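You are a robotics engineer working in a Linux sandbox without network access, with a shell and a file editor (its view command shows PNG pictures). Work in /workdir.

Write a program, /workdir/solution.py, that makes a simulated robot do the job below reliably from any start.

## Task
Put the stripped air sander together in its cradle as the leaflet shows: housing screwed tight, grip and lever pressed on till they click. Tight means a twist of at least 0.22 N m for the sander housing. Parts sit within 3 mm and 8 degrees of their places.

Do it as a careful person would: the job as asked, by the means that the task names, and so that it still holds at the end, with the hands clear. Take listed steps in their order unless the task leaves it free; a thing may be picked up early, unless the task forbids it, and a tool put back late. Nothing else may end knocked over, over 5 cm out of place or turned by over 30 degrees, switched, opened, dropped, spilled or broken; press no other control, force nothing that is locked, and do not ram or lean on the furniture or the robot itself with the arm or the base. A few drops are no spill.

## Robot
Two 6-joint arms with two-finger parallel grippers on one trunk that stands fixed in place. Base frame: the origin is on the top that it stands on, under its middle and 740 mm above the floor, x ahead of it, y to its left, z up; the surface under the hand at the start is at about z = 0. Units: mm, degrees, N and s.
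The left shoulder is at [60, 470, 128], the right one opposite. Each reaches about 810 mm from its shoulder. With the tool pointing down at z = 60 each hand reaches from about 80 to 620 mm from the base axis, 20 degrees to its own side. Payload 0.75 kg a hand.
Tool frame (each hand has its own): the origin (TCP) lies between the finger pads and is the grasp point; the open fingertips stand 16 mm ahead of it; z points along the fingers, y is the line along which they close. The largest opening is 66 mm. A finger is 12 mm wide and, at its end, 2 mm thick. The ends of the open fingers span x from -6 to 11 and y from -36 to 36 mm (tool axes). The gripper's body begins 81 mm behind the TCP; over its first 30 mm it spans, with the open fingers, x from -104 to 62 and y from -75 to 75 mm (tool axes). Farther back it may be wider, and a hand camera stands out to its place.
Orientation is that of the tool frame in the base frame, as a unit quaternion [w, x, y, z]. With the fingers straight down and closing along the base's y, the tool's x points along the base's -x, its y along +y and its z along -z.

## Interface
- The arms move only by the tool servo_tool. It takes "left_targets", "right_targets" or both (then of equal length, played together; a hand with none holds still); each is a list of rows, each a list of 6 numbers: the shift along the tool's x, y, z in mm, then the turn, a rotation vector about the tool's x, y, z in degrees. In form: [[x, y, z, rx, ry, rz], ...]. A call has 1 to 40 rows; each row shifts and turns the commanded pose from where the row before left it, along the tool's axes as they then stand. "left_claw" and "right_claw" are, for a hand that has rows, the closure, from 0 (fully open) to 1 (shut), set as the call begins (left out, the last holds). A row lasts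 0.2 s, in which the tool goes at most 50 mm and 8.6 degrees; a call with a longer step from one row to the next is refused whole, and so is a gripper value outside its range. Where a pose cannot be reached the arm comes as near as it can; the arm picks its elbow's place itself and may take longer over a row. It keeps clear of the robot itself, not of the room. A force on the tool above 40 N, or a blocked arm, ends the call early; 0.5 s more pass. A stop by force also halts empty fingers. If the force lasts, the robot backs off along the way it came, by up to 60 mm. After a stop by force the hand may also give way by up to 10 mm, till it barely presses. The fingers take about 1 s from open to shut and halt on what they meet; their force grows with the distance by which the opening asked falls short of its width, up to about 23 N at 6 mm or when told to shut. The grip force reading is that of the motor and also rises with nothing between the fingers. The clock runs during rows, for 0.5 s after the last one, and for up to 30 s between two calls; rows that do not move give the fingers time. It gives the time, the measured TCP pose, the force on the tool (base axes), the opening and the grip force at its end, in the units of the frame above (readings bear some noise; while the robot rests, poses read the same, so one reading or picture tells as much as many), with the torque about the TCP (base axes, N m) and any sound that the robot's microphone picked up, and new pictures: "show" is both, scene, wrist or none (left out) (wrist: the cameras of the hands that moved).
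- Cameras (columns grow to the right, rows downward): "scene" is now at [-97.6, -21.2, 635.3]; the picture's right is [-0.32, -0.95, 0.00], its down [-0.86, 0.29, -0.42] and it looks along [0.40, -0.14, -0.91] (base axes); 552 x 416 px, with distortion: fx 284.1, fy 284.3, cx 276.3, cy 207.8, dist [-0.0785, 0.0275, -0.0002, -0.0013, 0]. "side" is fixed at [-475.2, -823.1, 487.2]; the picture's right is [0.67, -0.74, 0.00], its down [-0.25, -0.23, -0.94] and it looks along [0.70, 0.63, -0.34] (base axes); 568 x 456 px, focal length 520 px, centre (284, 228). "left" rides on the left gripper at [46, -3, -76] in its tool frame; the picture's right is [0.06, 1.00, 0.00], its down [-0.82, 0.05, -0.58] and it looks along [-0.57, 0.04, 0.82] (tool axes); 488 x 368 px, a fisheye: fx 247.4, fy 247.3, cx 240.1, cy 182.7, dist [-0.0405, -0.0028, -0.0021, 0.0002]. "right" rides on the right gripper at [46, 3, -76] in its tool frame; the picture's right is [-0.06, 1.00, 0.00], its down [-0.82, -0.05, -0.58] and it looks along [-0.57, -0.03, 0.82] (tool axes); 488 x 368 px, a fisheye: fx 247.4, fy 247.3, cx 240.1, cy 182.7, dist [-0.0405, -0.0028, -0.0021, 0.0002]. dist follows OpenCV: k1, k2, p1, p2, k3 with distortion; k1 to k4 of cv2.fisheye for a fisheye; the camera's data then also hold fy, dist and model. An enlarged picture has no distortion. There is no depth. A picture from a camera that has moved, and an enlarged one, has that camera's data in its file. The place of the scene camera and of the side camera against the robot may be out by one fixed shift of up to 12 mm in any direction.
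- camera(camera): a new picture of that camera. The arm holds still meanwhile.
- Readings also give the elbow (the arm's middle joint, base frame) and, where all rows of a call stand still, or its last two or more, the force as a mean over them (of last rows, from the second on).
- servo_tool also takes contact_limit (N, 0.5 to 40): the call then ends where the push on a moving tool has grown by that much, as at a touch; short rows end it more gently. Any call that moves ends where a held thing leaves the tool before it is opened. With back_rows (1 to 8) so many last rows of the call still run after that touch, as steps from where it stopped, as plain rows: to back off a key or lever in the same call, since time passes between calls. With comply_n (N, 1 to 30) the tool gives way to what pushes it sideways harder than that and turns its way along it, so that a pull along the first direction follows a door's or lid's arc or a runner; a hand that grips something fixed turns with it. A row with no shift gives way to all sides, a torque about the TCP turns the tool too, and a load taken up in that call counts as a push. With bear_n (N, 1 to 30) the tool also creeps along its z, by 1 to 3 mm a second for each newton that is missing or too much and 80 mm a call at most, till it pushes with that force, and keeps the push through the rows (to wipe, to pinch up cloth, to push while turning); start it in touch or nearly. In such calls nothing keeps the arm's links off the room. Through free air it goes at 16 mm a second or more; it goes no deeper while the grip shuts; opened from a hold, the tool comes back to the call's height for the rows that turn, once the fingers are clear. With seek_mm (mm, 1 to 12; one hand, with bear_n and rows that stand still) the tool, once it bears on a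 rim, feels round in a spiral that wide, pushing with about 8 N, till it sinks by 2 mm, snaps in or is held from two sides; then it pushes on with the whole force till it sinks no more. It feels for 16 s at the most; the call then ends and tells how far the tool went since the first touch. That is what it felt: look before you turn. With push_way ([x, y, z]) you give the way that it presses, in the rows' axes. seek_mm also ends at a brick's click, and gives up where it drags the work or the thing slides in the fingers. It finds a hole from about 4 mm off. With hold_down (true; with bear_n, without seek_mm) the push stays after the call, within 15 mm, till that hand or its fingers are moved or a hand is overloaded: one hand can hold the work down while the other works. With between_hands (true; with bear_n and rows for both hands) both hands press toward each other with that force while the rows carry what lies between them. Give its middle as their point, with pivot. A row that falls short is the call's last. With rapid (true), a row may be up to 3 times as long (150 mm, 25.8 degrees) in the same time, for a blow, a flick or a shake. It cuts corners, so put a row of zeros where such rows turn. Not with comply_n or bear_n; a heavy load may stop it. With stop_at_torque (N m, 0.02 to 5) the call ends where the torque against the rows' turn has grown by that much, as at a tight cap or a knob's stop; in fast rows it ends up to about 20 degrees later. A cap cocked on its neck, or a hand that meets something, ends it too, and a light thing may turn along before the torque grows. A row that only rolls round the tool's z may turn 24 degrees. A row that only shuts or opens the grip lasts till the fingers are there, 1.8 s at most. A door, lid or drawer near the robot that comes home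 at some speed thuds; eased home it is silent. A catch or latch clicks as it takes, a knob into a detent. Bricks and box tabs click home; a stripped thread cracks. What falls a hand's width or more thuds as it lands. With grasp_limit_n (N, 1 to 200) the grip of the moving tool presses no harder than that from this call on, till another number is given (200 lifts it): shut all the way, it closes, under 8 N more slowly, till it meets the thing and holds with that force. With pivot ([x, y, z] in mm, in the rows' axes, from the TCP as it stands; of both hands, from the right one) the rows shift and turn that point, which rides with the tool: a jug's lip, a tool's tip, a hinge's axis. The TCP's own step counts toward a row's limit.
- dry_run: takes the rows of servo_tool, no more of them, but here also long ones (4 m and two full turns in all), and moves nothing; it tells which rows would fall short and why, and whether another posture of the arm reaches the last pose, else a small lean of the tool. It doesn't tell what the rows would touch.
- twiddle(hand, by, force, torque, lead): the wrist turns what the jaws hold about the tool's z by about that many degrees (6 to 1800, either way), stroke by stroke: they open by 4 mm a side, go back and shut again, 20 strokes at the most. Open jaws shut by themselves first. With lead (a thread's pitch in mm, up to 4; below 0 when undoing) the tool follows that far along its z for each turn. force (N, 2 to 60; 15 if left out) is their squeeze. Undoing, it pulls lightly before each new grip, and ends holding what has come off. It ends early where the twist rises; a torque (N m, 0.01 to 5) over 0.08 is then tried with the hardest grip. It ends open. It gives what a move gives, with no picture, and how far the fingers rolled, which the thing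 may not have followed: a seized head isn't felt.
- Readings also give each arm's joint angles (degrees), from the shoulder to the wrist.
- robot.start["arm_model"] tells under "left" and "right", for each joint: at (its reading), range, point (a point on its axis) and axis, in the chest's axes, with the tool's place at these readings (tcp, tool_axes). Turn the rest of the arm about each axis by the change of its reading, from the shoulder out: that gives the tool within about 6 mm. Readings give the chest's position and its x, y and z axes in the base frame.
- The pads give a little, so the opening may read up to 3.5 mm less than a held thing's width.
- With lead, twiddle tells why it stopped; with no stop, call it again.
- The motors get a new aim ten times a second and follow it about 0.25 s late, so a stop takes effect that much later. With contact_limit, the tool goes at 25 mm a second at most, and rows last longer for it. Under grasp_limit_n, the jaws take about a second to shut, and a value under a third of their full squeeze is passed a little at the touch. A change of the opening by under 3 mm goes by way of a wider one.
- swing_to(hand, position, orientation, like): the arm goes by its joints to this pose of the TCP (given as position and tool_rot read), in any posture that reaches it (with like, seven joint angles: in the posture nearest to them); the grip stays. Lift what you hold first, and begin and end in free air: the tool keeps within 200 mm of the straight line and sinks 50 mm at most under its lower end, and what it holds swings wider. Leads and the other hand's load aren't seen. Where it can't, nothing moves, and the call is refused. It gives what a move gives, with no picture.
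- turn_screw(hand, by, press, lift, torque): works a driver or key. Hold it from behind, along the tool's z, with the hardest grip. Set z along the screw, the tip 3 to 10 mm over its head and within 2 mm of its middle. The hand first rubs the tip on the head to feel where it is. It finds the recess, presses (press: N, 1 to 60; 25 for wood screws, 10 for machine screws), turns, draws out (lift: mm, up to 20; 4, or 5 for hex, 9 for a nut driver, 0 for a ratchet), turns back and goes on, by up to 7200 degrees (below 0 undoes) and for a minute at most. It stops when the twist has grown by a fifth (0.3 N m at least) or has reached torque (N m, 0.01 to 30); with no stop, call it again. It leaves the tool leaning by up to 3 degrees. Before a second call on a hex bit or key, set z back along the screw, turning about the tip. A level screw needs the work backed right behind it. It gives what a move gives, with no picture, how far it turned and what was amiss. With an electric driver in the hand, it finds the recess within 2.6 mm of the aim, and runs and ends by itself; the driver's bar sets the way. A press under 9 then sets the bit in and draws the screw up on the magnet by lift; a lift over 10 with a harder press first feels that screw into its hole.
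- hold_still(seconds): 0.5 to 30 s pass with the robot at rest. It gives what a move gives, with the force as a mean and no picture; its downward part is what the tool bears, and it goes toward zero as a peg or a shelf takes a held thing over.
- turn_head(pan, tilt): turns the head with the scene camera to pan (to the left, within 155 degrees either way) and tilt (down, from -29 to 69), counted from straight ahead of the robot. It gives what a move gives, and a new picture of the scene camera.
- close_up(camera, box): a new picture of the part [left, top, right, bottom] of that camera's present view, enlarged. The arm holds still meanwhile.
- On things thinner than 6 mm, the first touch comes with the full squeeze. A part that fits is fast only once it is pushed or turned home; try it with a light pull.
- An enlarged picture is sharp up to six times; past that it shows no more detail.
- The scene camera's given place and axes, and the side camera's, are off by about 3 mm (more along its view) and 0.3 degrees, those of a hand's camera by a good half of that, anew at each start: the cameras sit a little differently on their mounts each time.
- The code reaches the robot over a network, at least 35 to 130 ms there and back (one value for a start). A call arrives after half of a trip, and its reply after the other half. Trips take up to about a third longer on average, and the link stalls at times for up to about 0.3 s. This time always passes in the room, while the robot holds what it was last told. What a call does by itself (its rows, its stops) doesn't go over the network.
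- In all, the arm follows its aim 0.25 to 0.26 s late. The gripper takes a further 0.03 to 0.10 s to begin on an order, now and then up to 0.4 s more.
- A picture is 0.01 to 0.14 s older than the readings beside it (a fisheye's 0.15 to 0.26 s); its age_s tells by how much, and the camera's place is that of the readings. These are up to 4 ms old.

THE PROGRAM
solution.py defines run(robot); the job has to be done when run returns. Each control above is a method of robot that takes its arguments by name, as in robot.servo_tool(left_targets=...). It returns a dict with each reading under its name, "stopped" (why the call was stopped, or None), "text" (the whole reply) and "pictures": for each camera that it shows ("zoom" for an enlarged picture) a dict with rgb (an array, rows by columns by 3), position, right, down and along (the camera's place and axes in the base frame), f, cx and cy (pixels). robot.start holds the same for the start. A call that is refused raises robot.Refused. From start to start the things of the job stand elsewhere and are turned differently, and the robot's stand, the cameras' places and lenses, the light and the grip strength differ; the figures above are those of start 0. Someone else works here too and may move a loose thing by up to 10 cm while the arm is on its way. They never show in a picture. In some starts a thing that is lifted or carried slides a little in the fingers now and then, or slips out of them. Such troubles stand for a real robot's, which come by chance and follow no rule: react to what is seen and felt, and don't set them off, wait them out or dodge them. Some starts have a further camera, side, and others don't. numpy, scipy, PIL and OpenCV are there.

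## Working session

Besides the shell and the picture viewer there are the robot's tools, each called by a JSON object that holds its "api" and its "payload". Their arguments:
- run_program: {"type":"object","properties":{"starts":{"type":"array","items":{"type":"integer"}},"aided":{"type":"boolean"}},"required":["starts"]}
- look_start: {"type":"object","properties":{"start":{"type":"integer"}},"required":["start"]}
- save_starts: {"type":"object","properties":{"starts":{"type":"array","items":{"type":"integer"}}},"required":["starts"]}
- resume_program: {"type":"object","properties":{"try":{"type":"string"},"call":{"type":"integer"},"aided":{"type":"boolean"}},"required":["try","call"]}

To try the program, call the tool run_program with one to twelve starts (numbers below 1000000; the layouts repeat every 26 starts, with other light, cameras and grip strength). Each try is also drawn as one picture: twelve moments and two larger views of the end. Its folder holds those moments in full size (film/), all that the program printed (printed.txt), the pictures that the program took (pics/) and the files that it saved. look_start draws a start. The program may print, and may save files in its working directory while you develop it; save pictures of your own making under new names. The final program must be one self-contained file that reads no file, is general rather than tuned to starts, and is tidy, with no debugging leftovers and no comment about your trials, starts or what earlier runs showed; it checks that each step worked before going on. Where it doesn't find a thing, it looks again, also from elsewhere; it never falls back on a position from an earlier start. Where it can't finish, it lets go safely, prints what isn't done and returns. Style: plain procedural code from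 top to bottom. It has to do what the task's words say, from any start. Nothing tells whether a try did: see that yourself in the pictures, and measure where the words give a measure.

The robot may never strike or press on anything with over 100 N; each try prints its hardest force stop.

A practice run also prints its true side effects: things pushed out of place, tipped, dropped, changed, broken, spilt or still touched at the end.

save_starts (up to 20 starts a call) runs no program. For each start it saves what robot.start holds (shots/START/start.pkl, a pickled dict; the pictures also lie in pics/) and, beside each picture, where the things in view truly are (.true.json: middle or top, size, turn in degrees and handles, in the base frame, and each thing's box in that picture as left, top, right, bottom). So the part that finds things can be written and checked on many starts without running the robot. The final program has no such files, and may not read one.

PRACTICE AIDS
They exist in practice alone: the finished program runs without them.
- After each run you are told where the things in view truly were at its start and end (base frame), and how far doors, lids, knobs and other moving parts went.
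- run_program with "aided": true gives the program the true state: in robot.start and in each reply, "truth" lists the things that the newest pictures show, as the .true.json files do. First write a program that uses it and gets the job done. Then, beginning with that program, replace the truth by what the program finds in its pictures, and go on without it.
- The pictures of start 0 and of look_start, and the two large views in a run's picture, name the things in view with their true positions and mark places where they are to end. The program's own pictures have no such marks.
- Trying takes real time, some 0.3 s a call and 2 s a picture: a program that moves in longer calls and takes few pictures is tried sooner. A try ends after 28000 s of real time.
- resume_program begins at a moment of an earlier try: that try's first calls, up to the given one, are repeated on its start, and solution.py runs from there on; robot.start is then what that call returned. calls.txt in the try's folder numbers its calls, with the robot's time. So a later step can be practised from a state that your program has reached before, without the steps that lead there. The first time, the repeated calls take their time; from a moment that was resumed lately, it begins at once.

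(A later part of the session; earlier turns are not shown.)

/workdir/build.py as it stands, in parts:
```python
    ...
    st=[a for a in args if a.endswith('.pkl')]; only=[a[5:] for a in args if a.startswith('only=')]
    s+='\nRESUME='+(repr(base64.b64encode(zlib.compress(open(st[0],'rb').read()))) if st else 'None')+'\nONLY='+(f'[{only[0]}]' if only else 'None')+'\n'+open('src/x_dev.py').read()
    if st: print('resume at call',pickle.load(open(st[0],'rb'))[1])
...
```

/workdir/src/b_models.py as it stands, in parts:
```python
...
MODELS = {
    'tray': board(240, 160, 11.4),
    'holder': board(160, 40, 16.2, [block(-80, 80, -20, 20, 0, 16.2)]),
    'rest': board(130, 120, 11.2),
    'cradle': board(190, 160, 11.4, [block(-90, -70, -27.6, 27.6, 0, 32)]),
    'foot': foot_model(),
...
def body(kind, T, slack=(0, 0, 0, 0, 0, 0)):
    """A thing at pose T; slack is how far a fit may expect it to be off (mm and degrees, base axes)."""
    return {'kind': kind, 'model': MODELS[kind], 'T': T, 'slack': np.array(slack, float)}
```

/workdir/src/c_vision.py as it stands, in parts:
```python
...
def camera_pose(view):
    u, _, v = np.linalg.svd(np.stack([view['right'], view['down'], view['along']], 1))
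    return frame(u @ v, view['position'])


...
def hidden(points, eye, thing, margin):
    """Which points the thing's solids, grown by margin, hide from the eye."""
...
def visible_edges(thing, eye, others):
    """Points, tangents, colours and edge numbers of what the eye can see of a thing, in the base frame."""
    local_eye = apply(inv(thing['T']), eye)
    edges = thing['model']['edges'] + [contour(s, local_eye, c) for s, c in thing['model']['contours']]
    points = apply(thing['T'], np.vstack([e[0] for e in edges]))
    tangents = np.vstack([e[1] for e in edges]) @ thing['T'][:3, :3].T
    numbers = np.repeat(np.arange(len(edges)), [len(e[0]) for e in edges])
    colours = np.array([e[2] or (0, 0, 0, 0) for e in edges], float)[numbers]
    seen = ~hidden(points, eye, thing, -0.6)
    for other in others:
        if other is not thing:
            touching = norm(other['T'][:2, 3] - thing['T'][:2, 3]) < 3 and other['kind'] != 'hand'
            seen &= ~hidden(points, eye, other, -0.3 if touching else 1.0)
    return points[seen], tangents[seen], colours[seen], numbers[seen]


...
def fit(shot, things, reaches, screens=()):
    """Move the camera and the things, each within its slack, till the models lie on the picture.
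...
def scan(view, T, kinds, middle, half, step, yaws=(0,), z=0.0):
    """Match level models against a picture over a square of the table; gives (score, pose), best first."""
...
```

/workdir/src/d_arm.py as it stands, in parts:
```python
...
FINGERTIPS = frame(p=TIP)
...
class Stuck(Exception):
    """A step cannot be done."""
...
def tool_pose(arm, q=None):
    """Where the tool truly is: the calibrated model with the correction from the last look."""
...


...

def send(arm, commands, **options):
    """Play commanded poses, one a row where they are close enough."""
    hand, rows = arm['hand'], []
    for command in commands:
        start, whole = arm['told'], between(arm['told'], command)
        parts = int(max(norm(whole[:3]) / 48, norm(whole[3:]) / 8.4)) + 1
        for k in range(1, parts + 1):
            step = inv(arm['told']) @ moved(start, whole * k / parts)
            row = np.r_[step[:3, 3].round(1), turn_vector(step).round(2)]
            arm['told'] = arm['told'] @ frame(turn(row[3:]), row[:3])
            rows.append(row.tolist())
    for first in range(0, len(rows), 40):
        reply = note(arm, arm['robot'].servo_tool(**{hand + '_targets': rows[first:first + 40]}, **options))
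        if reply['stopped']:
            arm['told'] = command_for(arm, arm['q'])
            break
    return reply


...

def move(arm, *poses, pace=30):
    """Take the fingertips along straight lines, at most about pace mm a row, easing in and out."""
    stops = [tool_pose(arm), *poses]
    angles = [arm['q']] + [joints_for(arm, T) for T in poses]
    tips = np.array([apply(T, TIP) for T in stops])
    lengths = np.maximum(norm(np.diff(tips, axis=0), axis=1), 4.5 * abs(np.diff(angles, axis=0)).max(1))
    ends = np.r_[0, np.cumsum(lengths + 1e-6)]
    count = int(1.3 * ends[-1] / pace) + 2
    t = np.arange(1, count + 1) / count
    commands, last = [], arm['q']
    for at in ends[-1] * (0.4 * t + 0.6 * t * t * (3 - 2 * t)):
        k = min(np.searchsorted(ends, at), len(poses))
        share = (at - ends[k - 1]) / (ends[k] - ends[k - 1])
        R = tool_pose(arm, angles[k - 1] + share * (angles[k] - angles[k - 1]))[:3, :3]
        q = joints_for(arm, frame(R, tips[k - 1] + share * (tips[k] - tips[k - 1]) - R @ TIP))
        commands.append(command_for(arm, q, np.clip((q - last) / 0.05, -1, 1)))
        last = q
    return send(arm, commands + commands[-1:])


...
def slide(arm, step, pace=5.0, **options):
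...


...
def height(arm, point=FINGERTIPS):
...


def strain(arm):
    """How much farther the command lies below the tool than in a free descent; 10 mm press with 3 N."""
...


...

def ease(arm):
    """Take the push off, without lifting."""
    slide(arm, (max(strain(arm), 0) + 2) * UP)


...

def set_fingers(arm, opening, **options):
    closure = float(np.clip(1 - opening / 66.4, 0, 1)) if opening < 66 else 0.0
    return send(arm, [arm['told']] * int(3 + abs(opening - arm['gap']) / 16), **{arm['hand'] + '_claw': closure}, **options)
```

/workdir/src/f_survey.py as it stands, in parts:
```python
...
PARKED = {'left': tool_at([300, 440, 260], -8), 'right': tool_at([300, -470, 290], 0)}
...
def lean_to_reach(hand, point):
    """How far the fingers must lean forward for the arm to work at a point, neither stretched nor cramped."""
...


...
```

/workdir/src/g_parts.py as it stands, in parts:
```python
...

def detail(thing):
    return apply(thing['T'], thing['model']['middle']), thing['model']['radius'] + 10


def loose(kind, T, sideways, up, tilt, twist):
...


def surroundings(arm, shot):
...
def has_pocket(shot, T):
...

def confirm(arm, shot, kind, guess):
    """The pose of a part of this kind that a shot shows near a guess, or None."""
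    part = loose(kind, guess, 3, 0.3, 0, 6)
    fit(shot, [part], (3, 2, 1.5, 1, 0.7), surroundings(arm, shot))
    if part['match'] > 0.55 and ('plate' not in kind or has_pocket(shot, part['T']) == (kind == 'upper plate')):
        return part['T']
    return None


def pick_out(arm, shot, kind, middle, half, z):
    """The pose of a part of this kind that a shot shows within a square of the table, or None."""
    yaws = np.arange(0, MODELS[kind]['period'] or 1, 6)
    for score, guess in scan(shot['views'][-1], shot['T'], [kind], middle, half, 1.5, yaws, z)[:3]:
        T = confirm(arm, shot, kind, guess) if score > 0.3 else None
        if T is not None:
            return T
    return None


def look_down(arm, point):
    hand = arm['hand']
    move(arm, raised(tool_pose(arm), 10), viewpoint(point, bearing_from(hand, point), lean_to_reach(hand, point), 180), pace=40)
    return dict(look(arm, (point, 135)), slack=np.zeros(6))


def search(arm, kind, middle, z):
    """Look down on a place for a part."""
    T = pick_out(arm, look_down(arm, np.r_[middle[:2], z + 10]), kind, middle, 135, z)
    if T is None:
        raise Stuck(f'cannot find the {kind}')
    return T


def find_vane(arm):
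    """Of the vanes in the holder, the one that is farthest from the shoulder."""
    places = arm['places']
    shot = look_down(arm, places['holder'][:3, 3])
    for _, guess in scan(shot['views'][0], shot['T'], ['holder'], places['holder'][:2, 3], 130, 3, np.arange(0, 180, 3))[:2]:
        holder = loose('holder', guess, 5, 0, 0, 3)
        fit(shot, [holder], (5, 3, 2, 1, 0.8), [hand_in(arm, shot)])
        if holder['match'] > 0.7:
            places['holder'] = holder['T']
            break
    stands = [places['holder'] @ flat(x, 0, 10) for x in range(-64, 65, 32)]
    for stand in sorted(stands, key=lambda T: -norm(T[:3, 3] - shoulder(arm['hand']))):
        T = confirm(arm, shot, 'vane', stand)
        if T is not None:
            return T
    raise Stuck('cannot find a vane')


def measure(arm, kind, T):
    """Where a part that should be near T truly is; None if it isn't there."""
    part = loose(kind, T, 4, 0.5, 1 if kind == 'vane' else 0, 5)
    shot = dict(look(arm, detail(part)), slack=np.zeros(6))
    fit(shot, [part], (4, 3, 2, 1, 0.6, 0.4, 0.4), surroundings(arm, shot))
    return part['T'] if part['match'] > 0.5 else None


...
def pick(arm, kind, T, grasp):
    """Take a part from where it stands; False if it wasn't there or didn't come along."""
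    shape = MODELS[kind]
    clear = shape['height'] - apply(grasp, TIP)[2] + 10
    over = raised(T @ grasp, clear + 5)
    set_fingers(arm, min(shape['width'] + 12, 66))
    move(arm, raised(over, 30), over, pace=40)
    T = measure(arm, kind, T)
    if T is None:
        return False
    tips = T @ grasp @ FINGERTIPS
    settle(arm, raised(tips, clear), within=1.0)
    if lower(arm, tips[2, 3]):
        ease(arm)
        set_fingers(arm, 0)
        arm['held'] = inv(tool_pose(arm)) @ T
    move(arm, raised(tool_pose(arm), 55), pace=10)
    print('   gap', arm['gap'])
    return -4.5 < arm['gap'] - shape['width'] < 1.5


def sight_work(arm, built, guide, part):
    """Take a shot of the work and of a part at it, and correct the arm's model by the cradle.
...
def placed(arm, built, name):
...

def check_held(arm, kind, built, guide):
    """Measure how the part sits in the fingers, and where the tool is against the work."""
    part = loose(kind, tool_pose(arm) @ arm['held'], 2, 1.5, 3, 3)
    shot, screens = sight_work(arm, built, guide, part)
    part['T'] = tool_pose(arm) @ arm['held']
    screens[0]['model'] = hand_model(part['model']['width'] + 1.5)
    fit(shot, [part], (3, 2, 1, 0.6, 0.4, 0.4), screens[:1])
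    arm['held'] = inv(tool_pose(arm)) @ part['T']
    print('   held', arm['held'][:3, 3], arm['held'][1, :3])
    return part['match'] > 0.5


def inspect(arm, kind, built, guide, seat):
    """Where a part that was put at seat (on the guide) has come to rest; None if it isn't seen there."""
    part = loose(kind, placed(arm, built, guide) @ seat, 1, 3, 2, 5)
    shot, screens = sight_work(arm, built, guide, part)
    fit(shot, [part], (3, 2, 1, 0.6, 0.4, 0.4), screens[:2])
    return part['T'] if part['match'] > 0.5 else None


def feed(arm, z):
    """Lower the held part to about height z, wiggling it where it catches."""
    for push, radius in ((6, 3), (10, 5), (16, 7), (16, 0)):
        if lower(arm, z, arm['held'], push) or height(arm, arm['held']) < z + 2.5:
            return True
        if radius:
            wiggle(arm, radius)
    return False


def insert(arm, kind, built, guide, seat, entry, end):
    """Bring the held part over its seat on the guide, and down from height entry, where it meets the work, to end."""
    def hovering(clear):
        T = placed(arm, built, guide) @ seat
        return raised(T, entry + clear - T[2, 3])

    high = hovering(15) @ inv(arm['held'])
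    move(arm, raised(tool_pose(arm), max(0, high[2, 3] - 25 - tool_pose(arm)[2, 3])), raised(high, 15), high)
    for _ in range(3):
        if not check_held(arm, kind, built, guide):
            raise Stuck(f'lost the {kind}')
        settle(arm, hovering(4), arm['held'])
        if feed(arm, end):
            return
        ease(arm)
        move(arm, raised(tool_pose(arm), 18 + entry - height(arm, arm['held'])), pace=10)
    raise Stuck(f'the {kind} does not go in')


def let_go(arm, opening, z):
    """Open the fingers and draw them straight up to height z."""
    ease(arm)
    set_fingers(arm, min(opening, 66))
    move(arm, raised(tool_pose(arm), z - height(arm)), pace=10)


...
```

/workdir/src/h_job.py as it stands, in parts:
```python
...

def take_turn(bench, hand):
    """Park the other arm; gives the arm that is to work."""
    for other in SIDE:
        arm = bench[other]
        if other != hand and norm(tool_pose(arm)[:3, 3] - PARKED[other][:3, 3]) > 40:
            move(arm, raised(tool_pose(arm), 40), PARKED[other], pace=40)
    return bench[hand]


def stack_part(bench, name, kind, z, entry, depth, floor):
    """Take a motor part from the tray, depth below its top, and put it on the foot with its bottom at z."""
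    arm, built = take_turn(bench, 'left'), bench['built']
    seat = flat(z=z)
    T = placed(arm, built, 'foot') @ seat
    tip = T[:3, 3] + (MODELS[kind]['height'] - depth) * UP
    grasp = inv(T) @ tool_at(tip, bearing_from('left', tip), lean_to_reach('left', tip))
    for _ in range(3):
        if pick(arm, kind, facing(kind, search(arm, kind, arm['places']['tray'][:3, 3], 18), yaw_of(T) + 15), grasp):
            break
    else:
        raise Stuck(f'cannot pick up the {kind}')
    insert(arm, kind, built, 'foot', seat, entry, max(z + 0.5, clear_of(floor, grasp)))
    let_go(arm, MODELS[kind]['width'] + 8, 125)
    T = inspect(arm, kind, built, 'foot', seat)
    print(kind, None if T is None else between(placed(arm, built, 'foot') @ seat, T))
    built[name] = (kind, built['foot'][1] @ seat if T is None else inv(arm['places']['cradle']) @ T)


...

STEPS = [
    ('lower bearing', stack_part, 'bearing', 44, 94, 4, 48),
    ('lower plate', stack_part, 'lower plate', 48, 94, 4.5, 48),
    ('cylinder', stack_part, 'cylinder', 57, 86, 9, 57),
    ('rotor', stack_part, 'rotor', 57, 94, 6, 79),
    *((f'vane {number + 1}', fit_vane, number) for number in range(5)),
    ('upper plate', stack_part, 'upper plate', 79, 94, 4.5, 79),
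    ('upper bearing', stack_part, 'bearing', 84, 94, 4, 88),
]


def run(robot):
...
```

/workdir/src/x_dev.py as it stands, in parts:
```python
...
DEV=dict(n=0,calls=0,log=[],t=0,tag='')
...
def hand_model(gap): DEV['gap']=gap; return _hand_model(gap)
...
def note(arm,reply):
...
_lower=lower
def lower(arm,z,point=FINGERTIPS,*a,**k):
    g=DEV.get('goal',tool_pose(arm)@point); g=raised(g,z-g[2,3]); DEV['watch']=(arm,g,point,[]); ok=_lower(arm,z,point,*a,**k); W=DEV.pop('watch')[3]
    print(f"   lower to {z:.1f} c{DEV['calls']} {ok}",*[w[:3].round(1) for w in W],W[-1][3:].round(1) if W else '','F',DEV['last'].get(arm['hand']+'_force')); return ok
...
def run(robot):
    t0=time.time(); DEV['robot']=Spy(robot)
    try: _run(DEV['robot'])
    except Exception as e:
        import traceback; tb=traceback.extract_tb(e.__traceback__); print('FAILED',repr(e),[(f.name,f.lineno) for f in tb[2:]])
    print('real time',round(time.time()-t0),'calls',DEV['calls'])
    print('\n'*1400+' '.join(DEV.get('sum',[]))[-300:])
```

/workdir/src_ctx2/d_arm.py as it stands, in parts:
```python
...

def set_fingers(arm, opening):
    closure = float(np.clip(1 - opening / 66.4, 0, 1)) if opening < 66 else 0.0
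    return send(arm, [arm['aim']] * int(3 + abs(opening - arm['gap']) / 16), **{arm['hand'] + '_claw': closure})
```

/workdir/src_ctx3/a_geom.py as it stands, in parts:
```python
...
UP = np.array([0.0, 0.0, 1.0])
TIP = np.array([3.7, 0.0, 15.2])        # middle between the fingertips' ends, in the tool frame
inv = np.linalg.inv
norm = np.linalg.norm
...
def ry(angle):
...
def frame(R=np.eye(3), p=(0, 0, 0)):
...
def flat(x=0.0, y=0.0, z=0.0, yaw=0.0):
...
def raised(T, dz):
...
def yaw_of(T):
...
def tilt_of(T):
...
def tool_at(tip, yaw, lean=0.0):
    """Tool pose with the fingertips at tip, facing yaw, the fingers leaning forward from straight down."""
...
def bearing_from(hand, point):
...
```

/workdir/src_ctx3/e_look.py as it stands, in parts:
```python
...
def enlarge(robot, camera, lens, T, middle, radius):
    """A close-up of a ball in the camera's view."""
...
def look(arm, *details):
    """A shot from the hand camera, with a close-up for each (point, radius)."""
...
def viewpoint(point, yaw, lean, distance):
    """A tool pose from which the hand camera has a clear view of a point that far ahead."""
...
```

View /workdir/tmp/a.png

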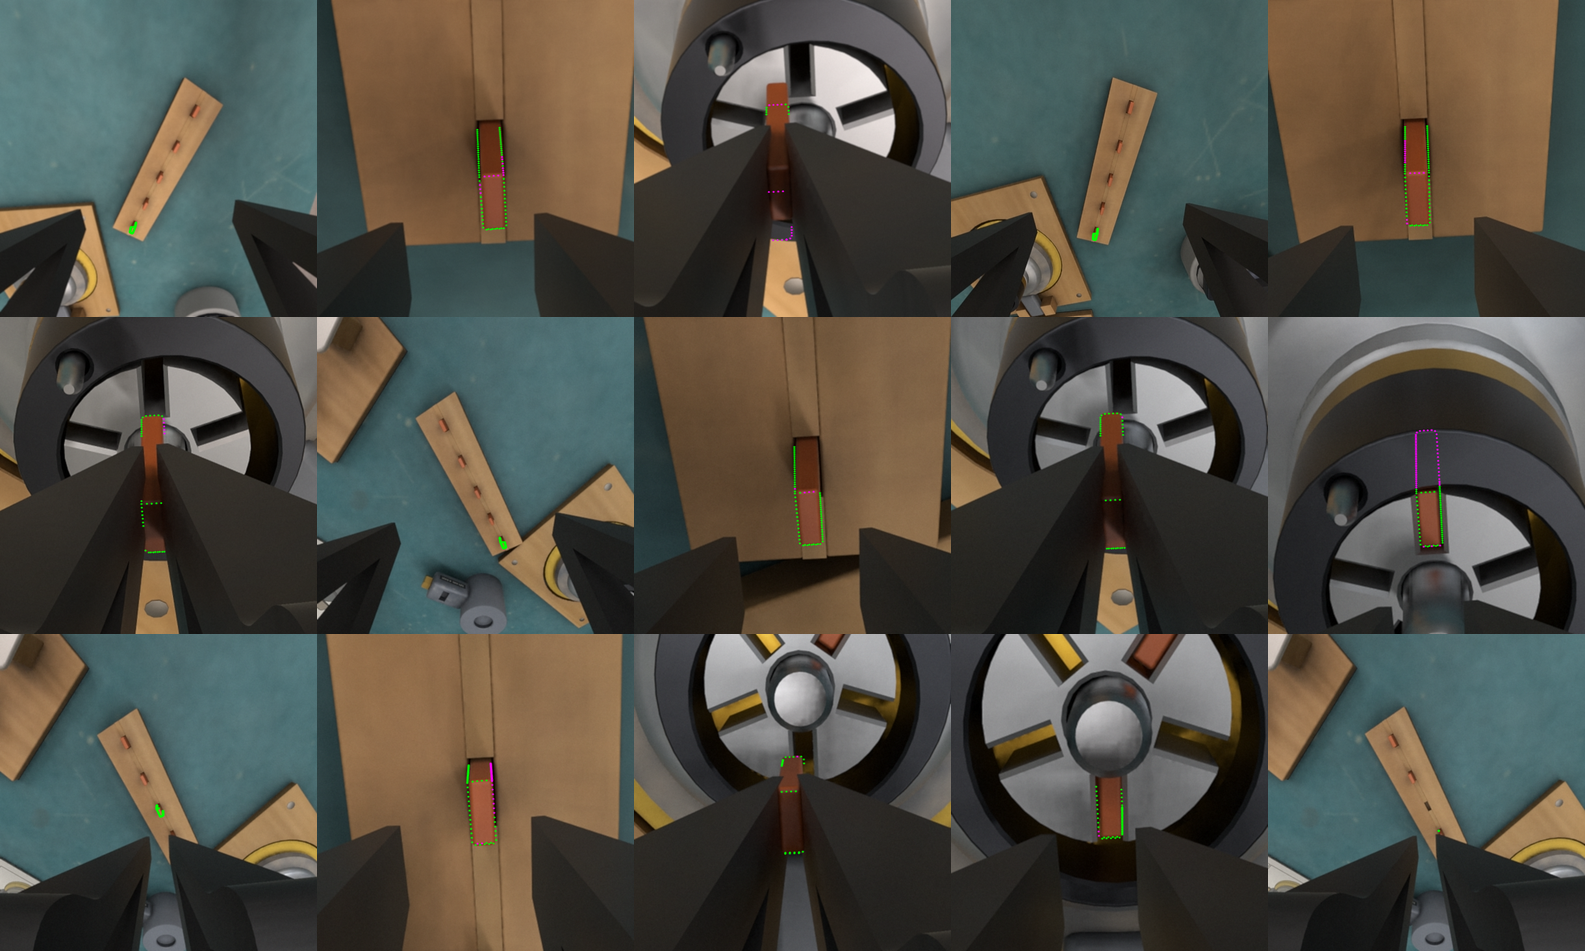

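```bash
cd /workdir && python3 - <<'EOF'
s=open('src/c_vision.py').read()
s=s.replace("""            touching = norm(other['T'][:2, 3] - thing['T'][:2, 3]) < 3 and other['kind'] != 'hand'
            seen &= ~hidden(points, eye, other, -0.3 if touching else 1.0)
""","""            seen &= ~hidden(points, eye, other, 1.0 if other['kind'] == 'hand' else -0.3)
""")
open('src/c_vision.py','w').write(s)
s=open('src/d_arm.py').read()
s=s.replace("def move(arm, *poses, pace=30):","def move(arm, *poses, pace=30, **options):")
s=s.replace("return send(arm, commands + commands[-1:])","return send(arm, commands + commands[-1:], **options)")
s=s.replace('''def send(arm, commands, **options):
    """Play commanded poses, one a row where they are close enough."""
    hand, rows = arm['hand'], []
''','''def send(arm, commands, opening=None, **options):
    """Play commanded poses, one a row where they are close enough; the fingers go to the opening meanwhile."""
    hand, rows = arm['hand'], []
    if opening is not None:
        options[hand + '_claw'] = float(np.clip(1 - opening / 66.4, 0, 1))
''')
a=s.index("def lower("); b=s.index("def ease(")
s=s[:a]+'''def lower(arm, z, point=FINGERTIPS, push=5.0, stride=8.0):
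    """Descend straight till a point of the tool is at height z; False if it is held up on the way."""
    while (left := height(arm, point) - z) > 0.5:
        if strain(arm) > push:
            return False
        step = min(max(left - 1.5, min(left, 1.5), 1.0), stride)
        if slide(arm, -step * UP, pace=0.8 + step / 3)['stopped']:
            return False
    return True


'''+s[b:]
a=s.index("def set_fingers(")
s=s[:a]+'''def set_fingers(arm, opening):
    return send(arm, [arm['told']] * int(3 + abs(opening - arm['gap']) / 16), opening)


'''
open('src/d_arm.py','w').write(s)

s=open('src/g_parts.py').read()
a=s.index("def confirm("); b=s.index("def find_vane(")
s=s[:a]+'''def confirm(arm, shot, kind, guess):
    """The pose of a part of this kind that a shot shows near a guess, or None."""
    part = loose(kind, guess, 3, 0.3, 0, 6)
    fit(shot, [part], (3, 2, 1.5, 1, 0.7), surroundings(arm, shot))
    if part['match'] > 0.6 and ('plate' not in kind or has_pocket(shot, part['T']) == (kind == 'upper plate')):
        return part['T']
    return None


def candidates(view, eye, kind, middle, levels):
    """Scores and poses of what looks like a part of this kind, on any of these levels near middle."""
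    yaws = np.arange(0, MODELS[kind]['period'] or 1, 6)
    return [found for z in levels for found in scan(view, eye, [kind], middle, 135, 1.5, yaws, z)[:3] if found[0] > 0.3]


def look_down(arm, point):
    hand = arm['hand']
    view = viewpoint(point, bearing_from(hand, point), lean_to_reach(hand, point), 185)
    move(arm, raised(tool_pose(arm), 10), view, pace=40, opening=66)
    return dict(look(arm, (point, 135)), slack=np.zeros(6))


def park(arm):
    if norm(tool_pose(arm)[:3, 3] - PARKED[arm['hand']][:3, 3]) > 40:
        move(arm, raised(tool_pose(arm), max(10, 200 - height(arm))), PARKED[arm['hand']], pace=40)


def likely_places(arm, kind, levels):
    """Look over the whole table with the head camera; gives places that may hold the part, best first."""
    robot, found = arm['robot'], []
    park(arm)
    view = robot.turn_head(pan=-10, tilt=62)['pictures']['scene']
    eye = camera_pose(view)
    for x, y in itertools.product((110, 350), (-500, -260, -20, 220)):
        zoom = enlarge(robot, 'scene', view, eye, np.array([x, y, 20.0]), 165)
        found += candidates(zoom, eye, kind, (x, y), levels)
    places = []
    for _, T in sorted(found, key=lambda pair: -pair[0]):
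        if all(norm(T[:3, 3] - place) > 70 for place in places):
            places.append(T[:3, 3])
    return places[:4]


def find(arm, kind, levels, hint=None):
    """The pose of a part that stands on one of these levels; looks first at the hint, then everywhere."""
    for places in ([] if hint is None else [hint]), None:
        for place in likely_places(arm, kind, levels) if places is None else places:
            shot = look_down(arm, np.r_[place[:2], levels[0] + 10])
            for z in levels:
                for _, guess in candidates(shot['views'][-1], shot['T'], kind, place, [z]):
                    if (T := confirm(arm, shot, kind, guess)) is not None:
                        return T
    raise Stuck(f'cannot find the {kind}')


'''+s[b:]
s=s.replace("part = loose(kind, T, 4, 0.5, 1 if kind == 'vane' else 0, 5)","part = loose(kind, T, 4, 0.5, 1, 4) if kind == 'vane' else loose(kind, T, 4, 2, 0, 5)")
s=s.replace("""    set_fingers(arm, min(shape['width'] + 12, 66))
    move(arm, raised(over, 30), over, pace=40)
""","""    move(arm, raised(over, 30), over, pace=40, opening=shape['width'] + 12)
""")
s=s.replace("set_fingers(arm, min(opening, 66))","set_fingers(arm, opening)")
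a=s.index("def check_held("); b=s.index("def inspect(")
s=s[:a]+'''def check_held(arm, kind, built, guide):
    """Measure where the tool is against the work, and how the part sits in the fingers; False if it isn't there."""
    shot, screens = sight_work(arm, built, guide, body(kind, tool_pose(arm) @ arm['held']))
    fingers = dict(screens[0], model=hand_model(arm['gap'] + 2))
    best = {'match': 0.5}
    for dx, dz, tilt in SLIPS:
        slip = FINGERTIPS @ frame(ry(tilt), (dx, 0, dz)) @ inv(FINGERTIPS)
        part = loose(kind, tool_pose(arm) @ slip @ arm['held'], 2, 1.5, 3, 3)
        fit(shot, [part], (3, 2, 1, 0.6, 0.4, 0.4), [fingers])
        best = max(best, part, key=lambda thing: thing['match'])
        if best['match'] > 0.7:
            break
    if 'T' in best:
        arm['held'] = inv(tool_pose(arm)) @ best['T']
    print('   held', arm['held'][:3, 3], arm['held'][1, :3])
    return 'T' in best


'''+s[b:]
s=s.replace("def detail(thing):","SLIPS = sorted(itertools.product((0, 4, -4), (0, 5, -5), (0, 12, -12)), key=np.count_nonzero)\n\n\ndef detail(thing):")
s=s.replace("fit(shot, [part], (3, 2, 1, 0.6, 0.4, 0.4), screens[:2])","fit(shot, [part], (3, 2, 1, 0.6, 0.4, 0.4), screens)")
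s=s.replace("""((6, 3), (10, 5), (16, 7), (16, 0)):
        if lower(arm, z, arm['held'], push) or""","""((4, 3), (7, 5), (10, 0)):
        if lower(arm, z, arm['held'], push, 3.5) or""")
s=s.replace("high[2, 3] - 25 - tool_pose","high[2, 3] - 10 - tool_pose")
open('src/g_parts.py','w').write(s)

s=open('src/h_job.py').read()
a=s.index("def take_turn("); b=s.index("def stack_part(")
s=s[:a]+'''def take_turn(bench, hand):
    """Park the other arm; gives the arm that is to work."""
    park(bench['left' if hand == 'right' else 'right'])
    return bench[hand]


'''+s[b:]
s=s.replace("search(arm, kind, arm['places']['tray'][:3, 3], 18)","find(arm, kind, (18, 12, 0), arm['places']['tray'][:3, 3])")
s=s.replace("'lower plate', 48, 94, 4.5, 48","'lower plate', 48, 94, 9, 48").replace("57, 86, 9, 57","57, 86, 14, 57").replace("79, 94, 4.5, 79","79, 94, 8, 79")
a=s.index("STEPS = [")
s=s[:a]+'''def screw_housing(bench, name):
    arm, built = take_turn(bench, 'right'), bench['built']
    T = find(arm, 'housing', (0,))
    grasp = frame(tool_at([0, 0, 0], 90 - yaw_of(T))[:3, :3], (0, 0, 64 - 14 + TIP[2]))
    if not pick(arm, 'housing', T, grasp):
        raise Stuck('cannot pick up the housing')
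    foot = placed(arm, built, 'foot')
    seat = flat(z=40, yaw=bearing_from('right', foot[:3, 3]) - 90 + yaw_of(T) - yaw_of(foot))
    insert(arm, 'housing', built, 'foot', seat, 93, 47)
    built[name] = ('housing', built['foot'][1] @ seat)


def turn_housing(bench, name):
    arm, built = take_turn(bench, 'right'), bench['built']
    for _ in range(4):
        reply = note(arm, arm['robot'].twiddle(hand='right', by=720, force=20, torque=0.35, lead=1.5))
        print(tool_pose(arm)[:3, 3], tilt_of(tool_pose(arm)), yaw_of(tool_pose(arm)), reply['text'])


'''+s[a:]
s=s.replace("""84, 94, 4, 88),
""","""84, 94, 4, 88),
    ('housing', screw_housing),
    ('housing turned', turn_housing),
""")
open('src/h_job.py','w').write(s)
s=open('src/x_dev.py').read()
s=s.replace("print('\\n'*1400+' '.join(DEV.get('sum',[]))[-300:])","print('~'*1300)")
open('src/x_dev.py','w').write(s)
EOF
tail -5 src/x_dev.py; python3 build.py
cat > p.sh <<'EOF'
#!/bin/bash
# p.sh run start [from-step] : compact print
grep -v '^$\|^~~' runs/$1_start$2/printed.txt | sed -n "/== step ${3:-0} /,\$p" | cut -c1-${4:-230}
EOF
chmod +x p.sh
```

```text
    try: _run(DEV['robot'])
    except Exception as e:
        import traceback; tb=traceback.extract_tb(e.__traceback__); print('FAILED',repr(e),[(f.name,f.lineno) for f in tb[2:]])
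    print('real time',round(time.time()-t0),'calls',DEV['calls'])
    print('~'*1300)
1192 lines
```

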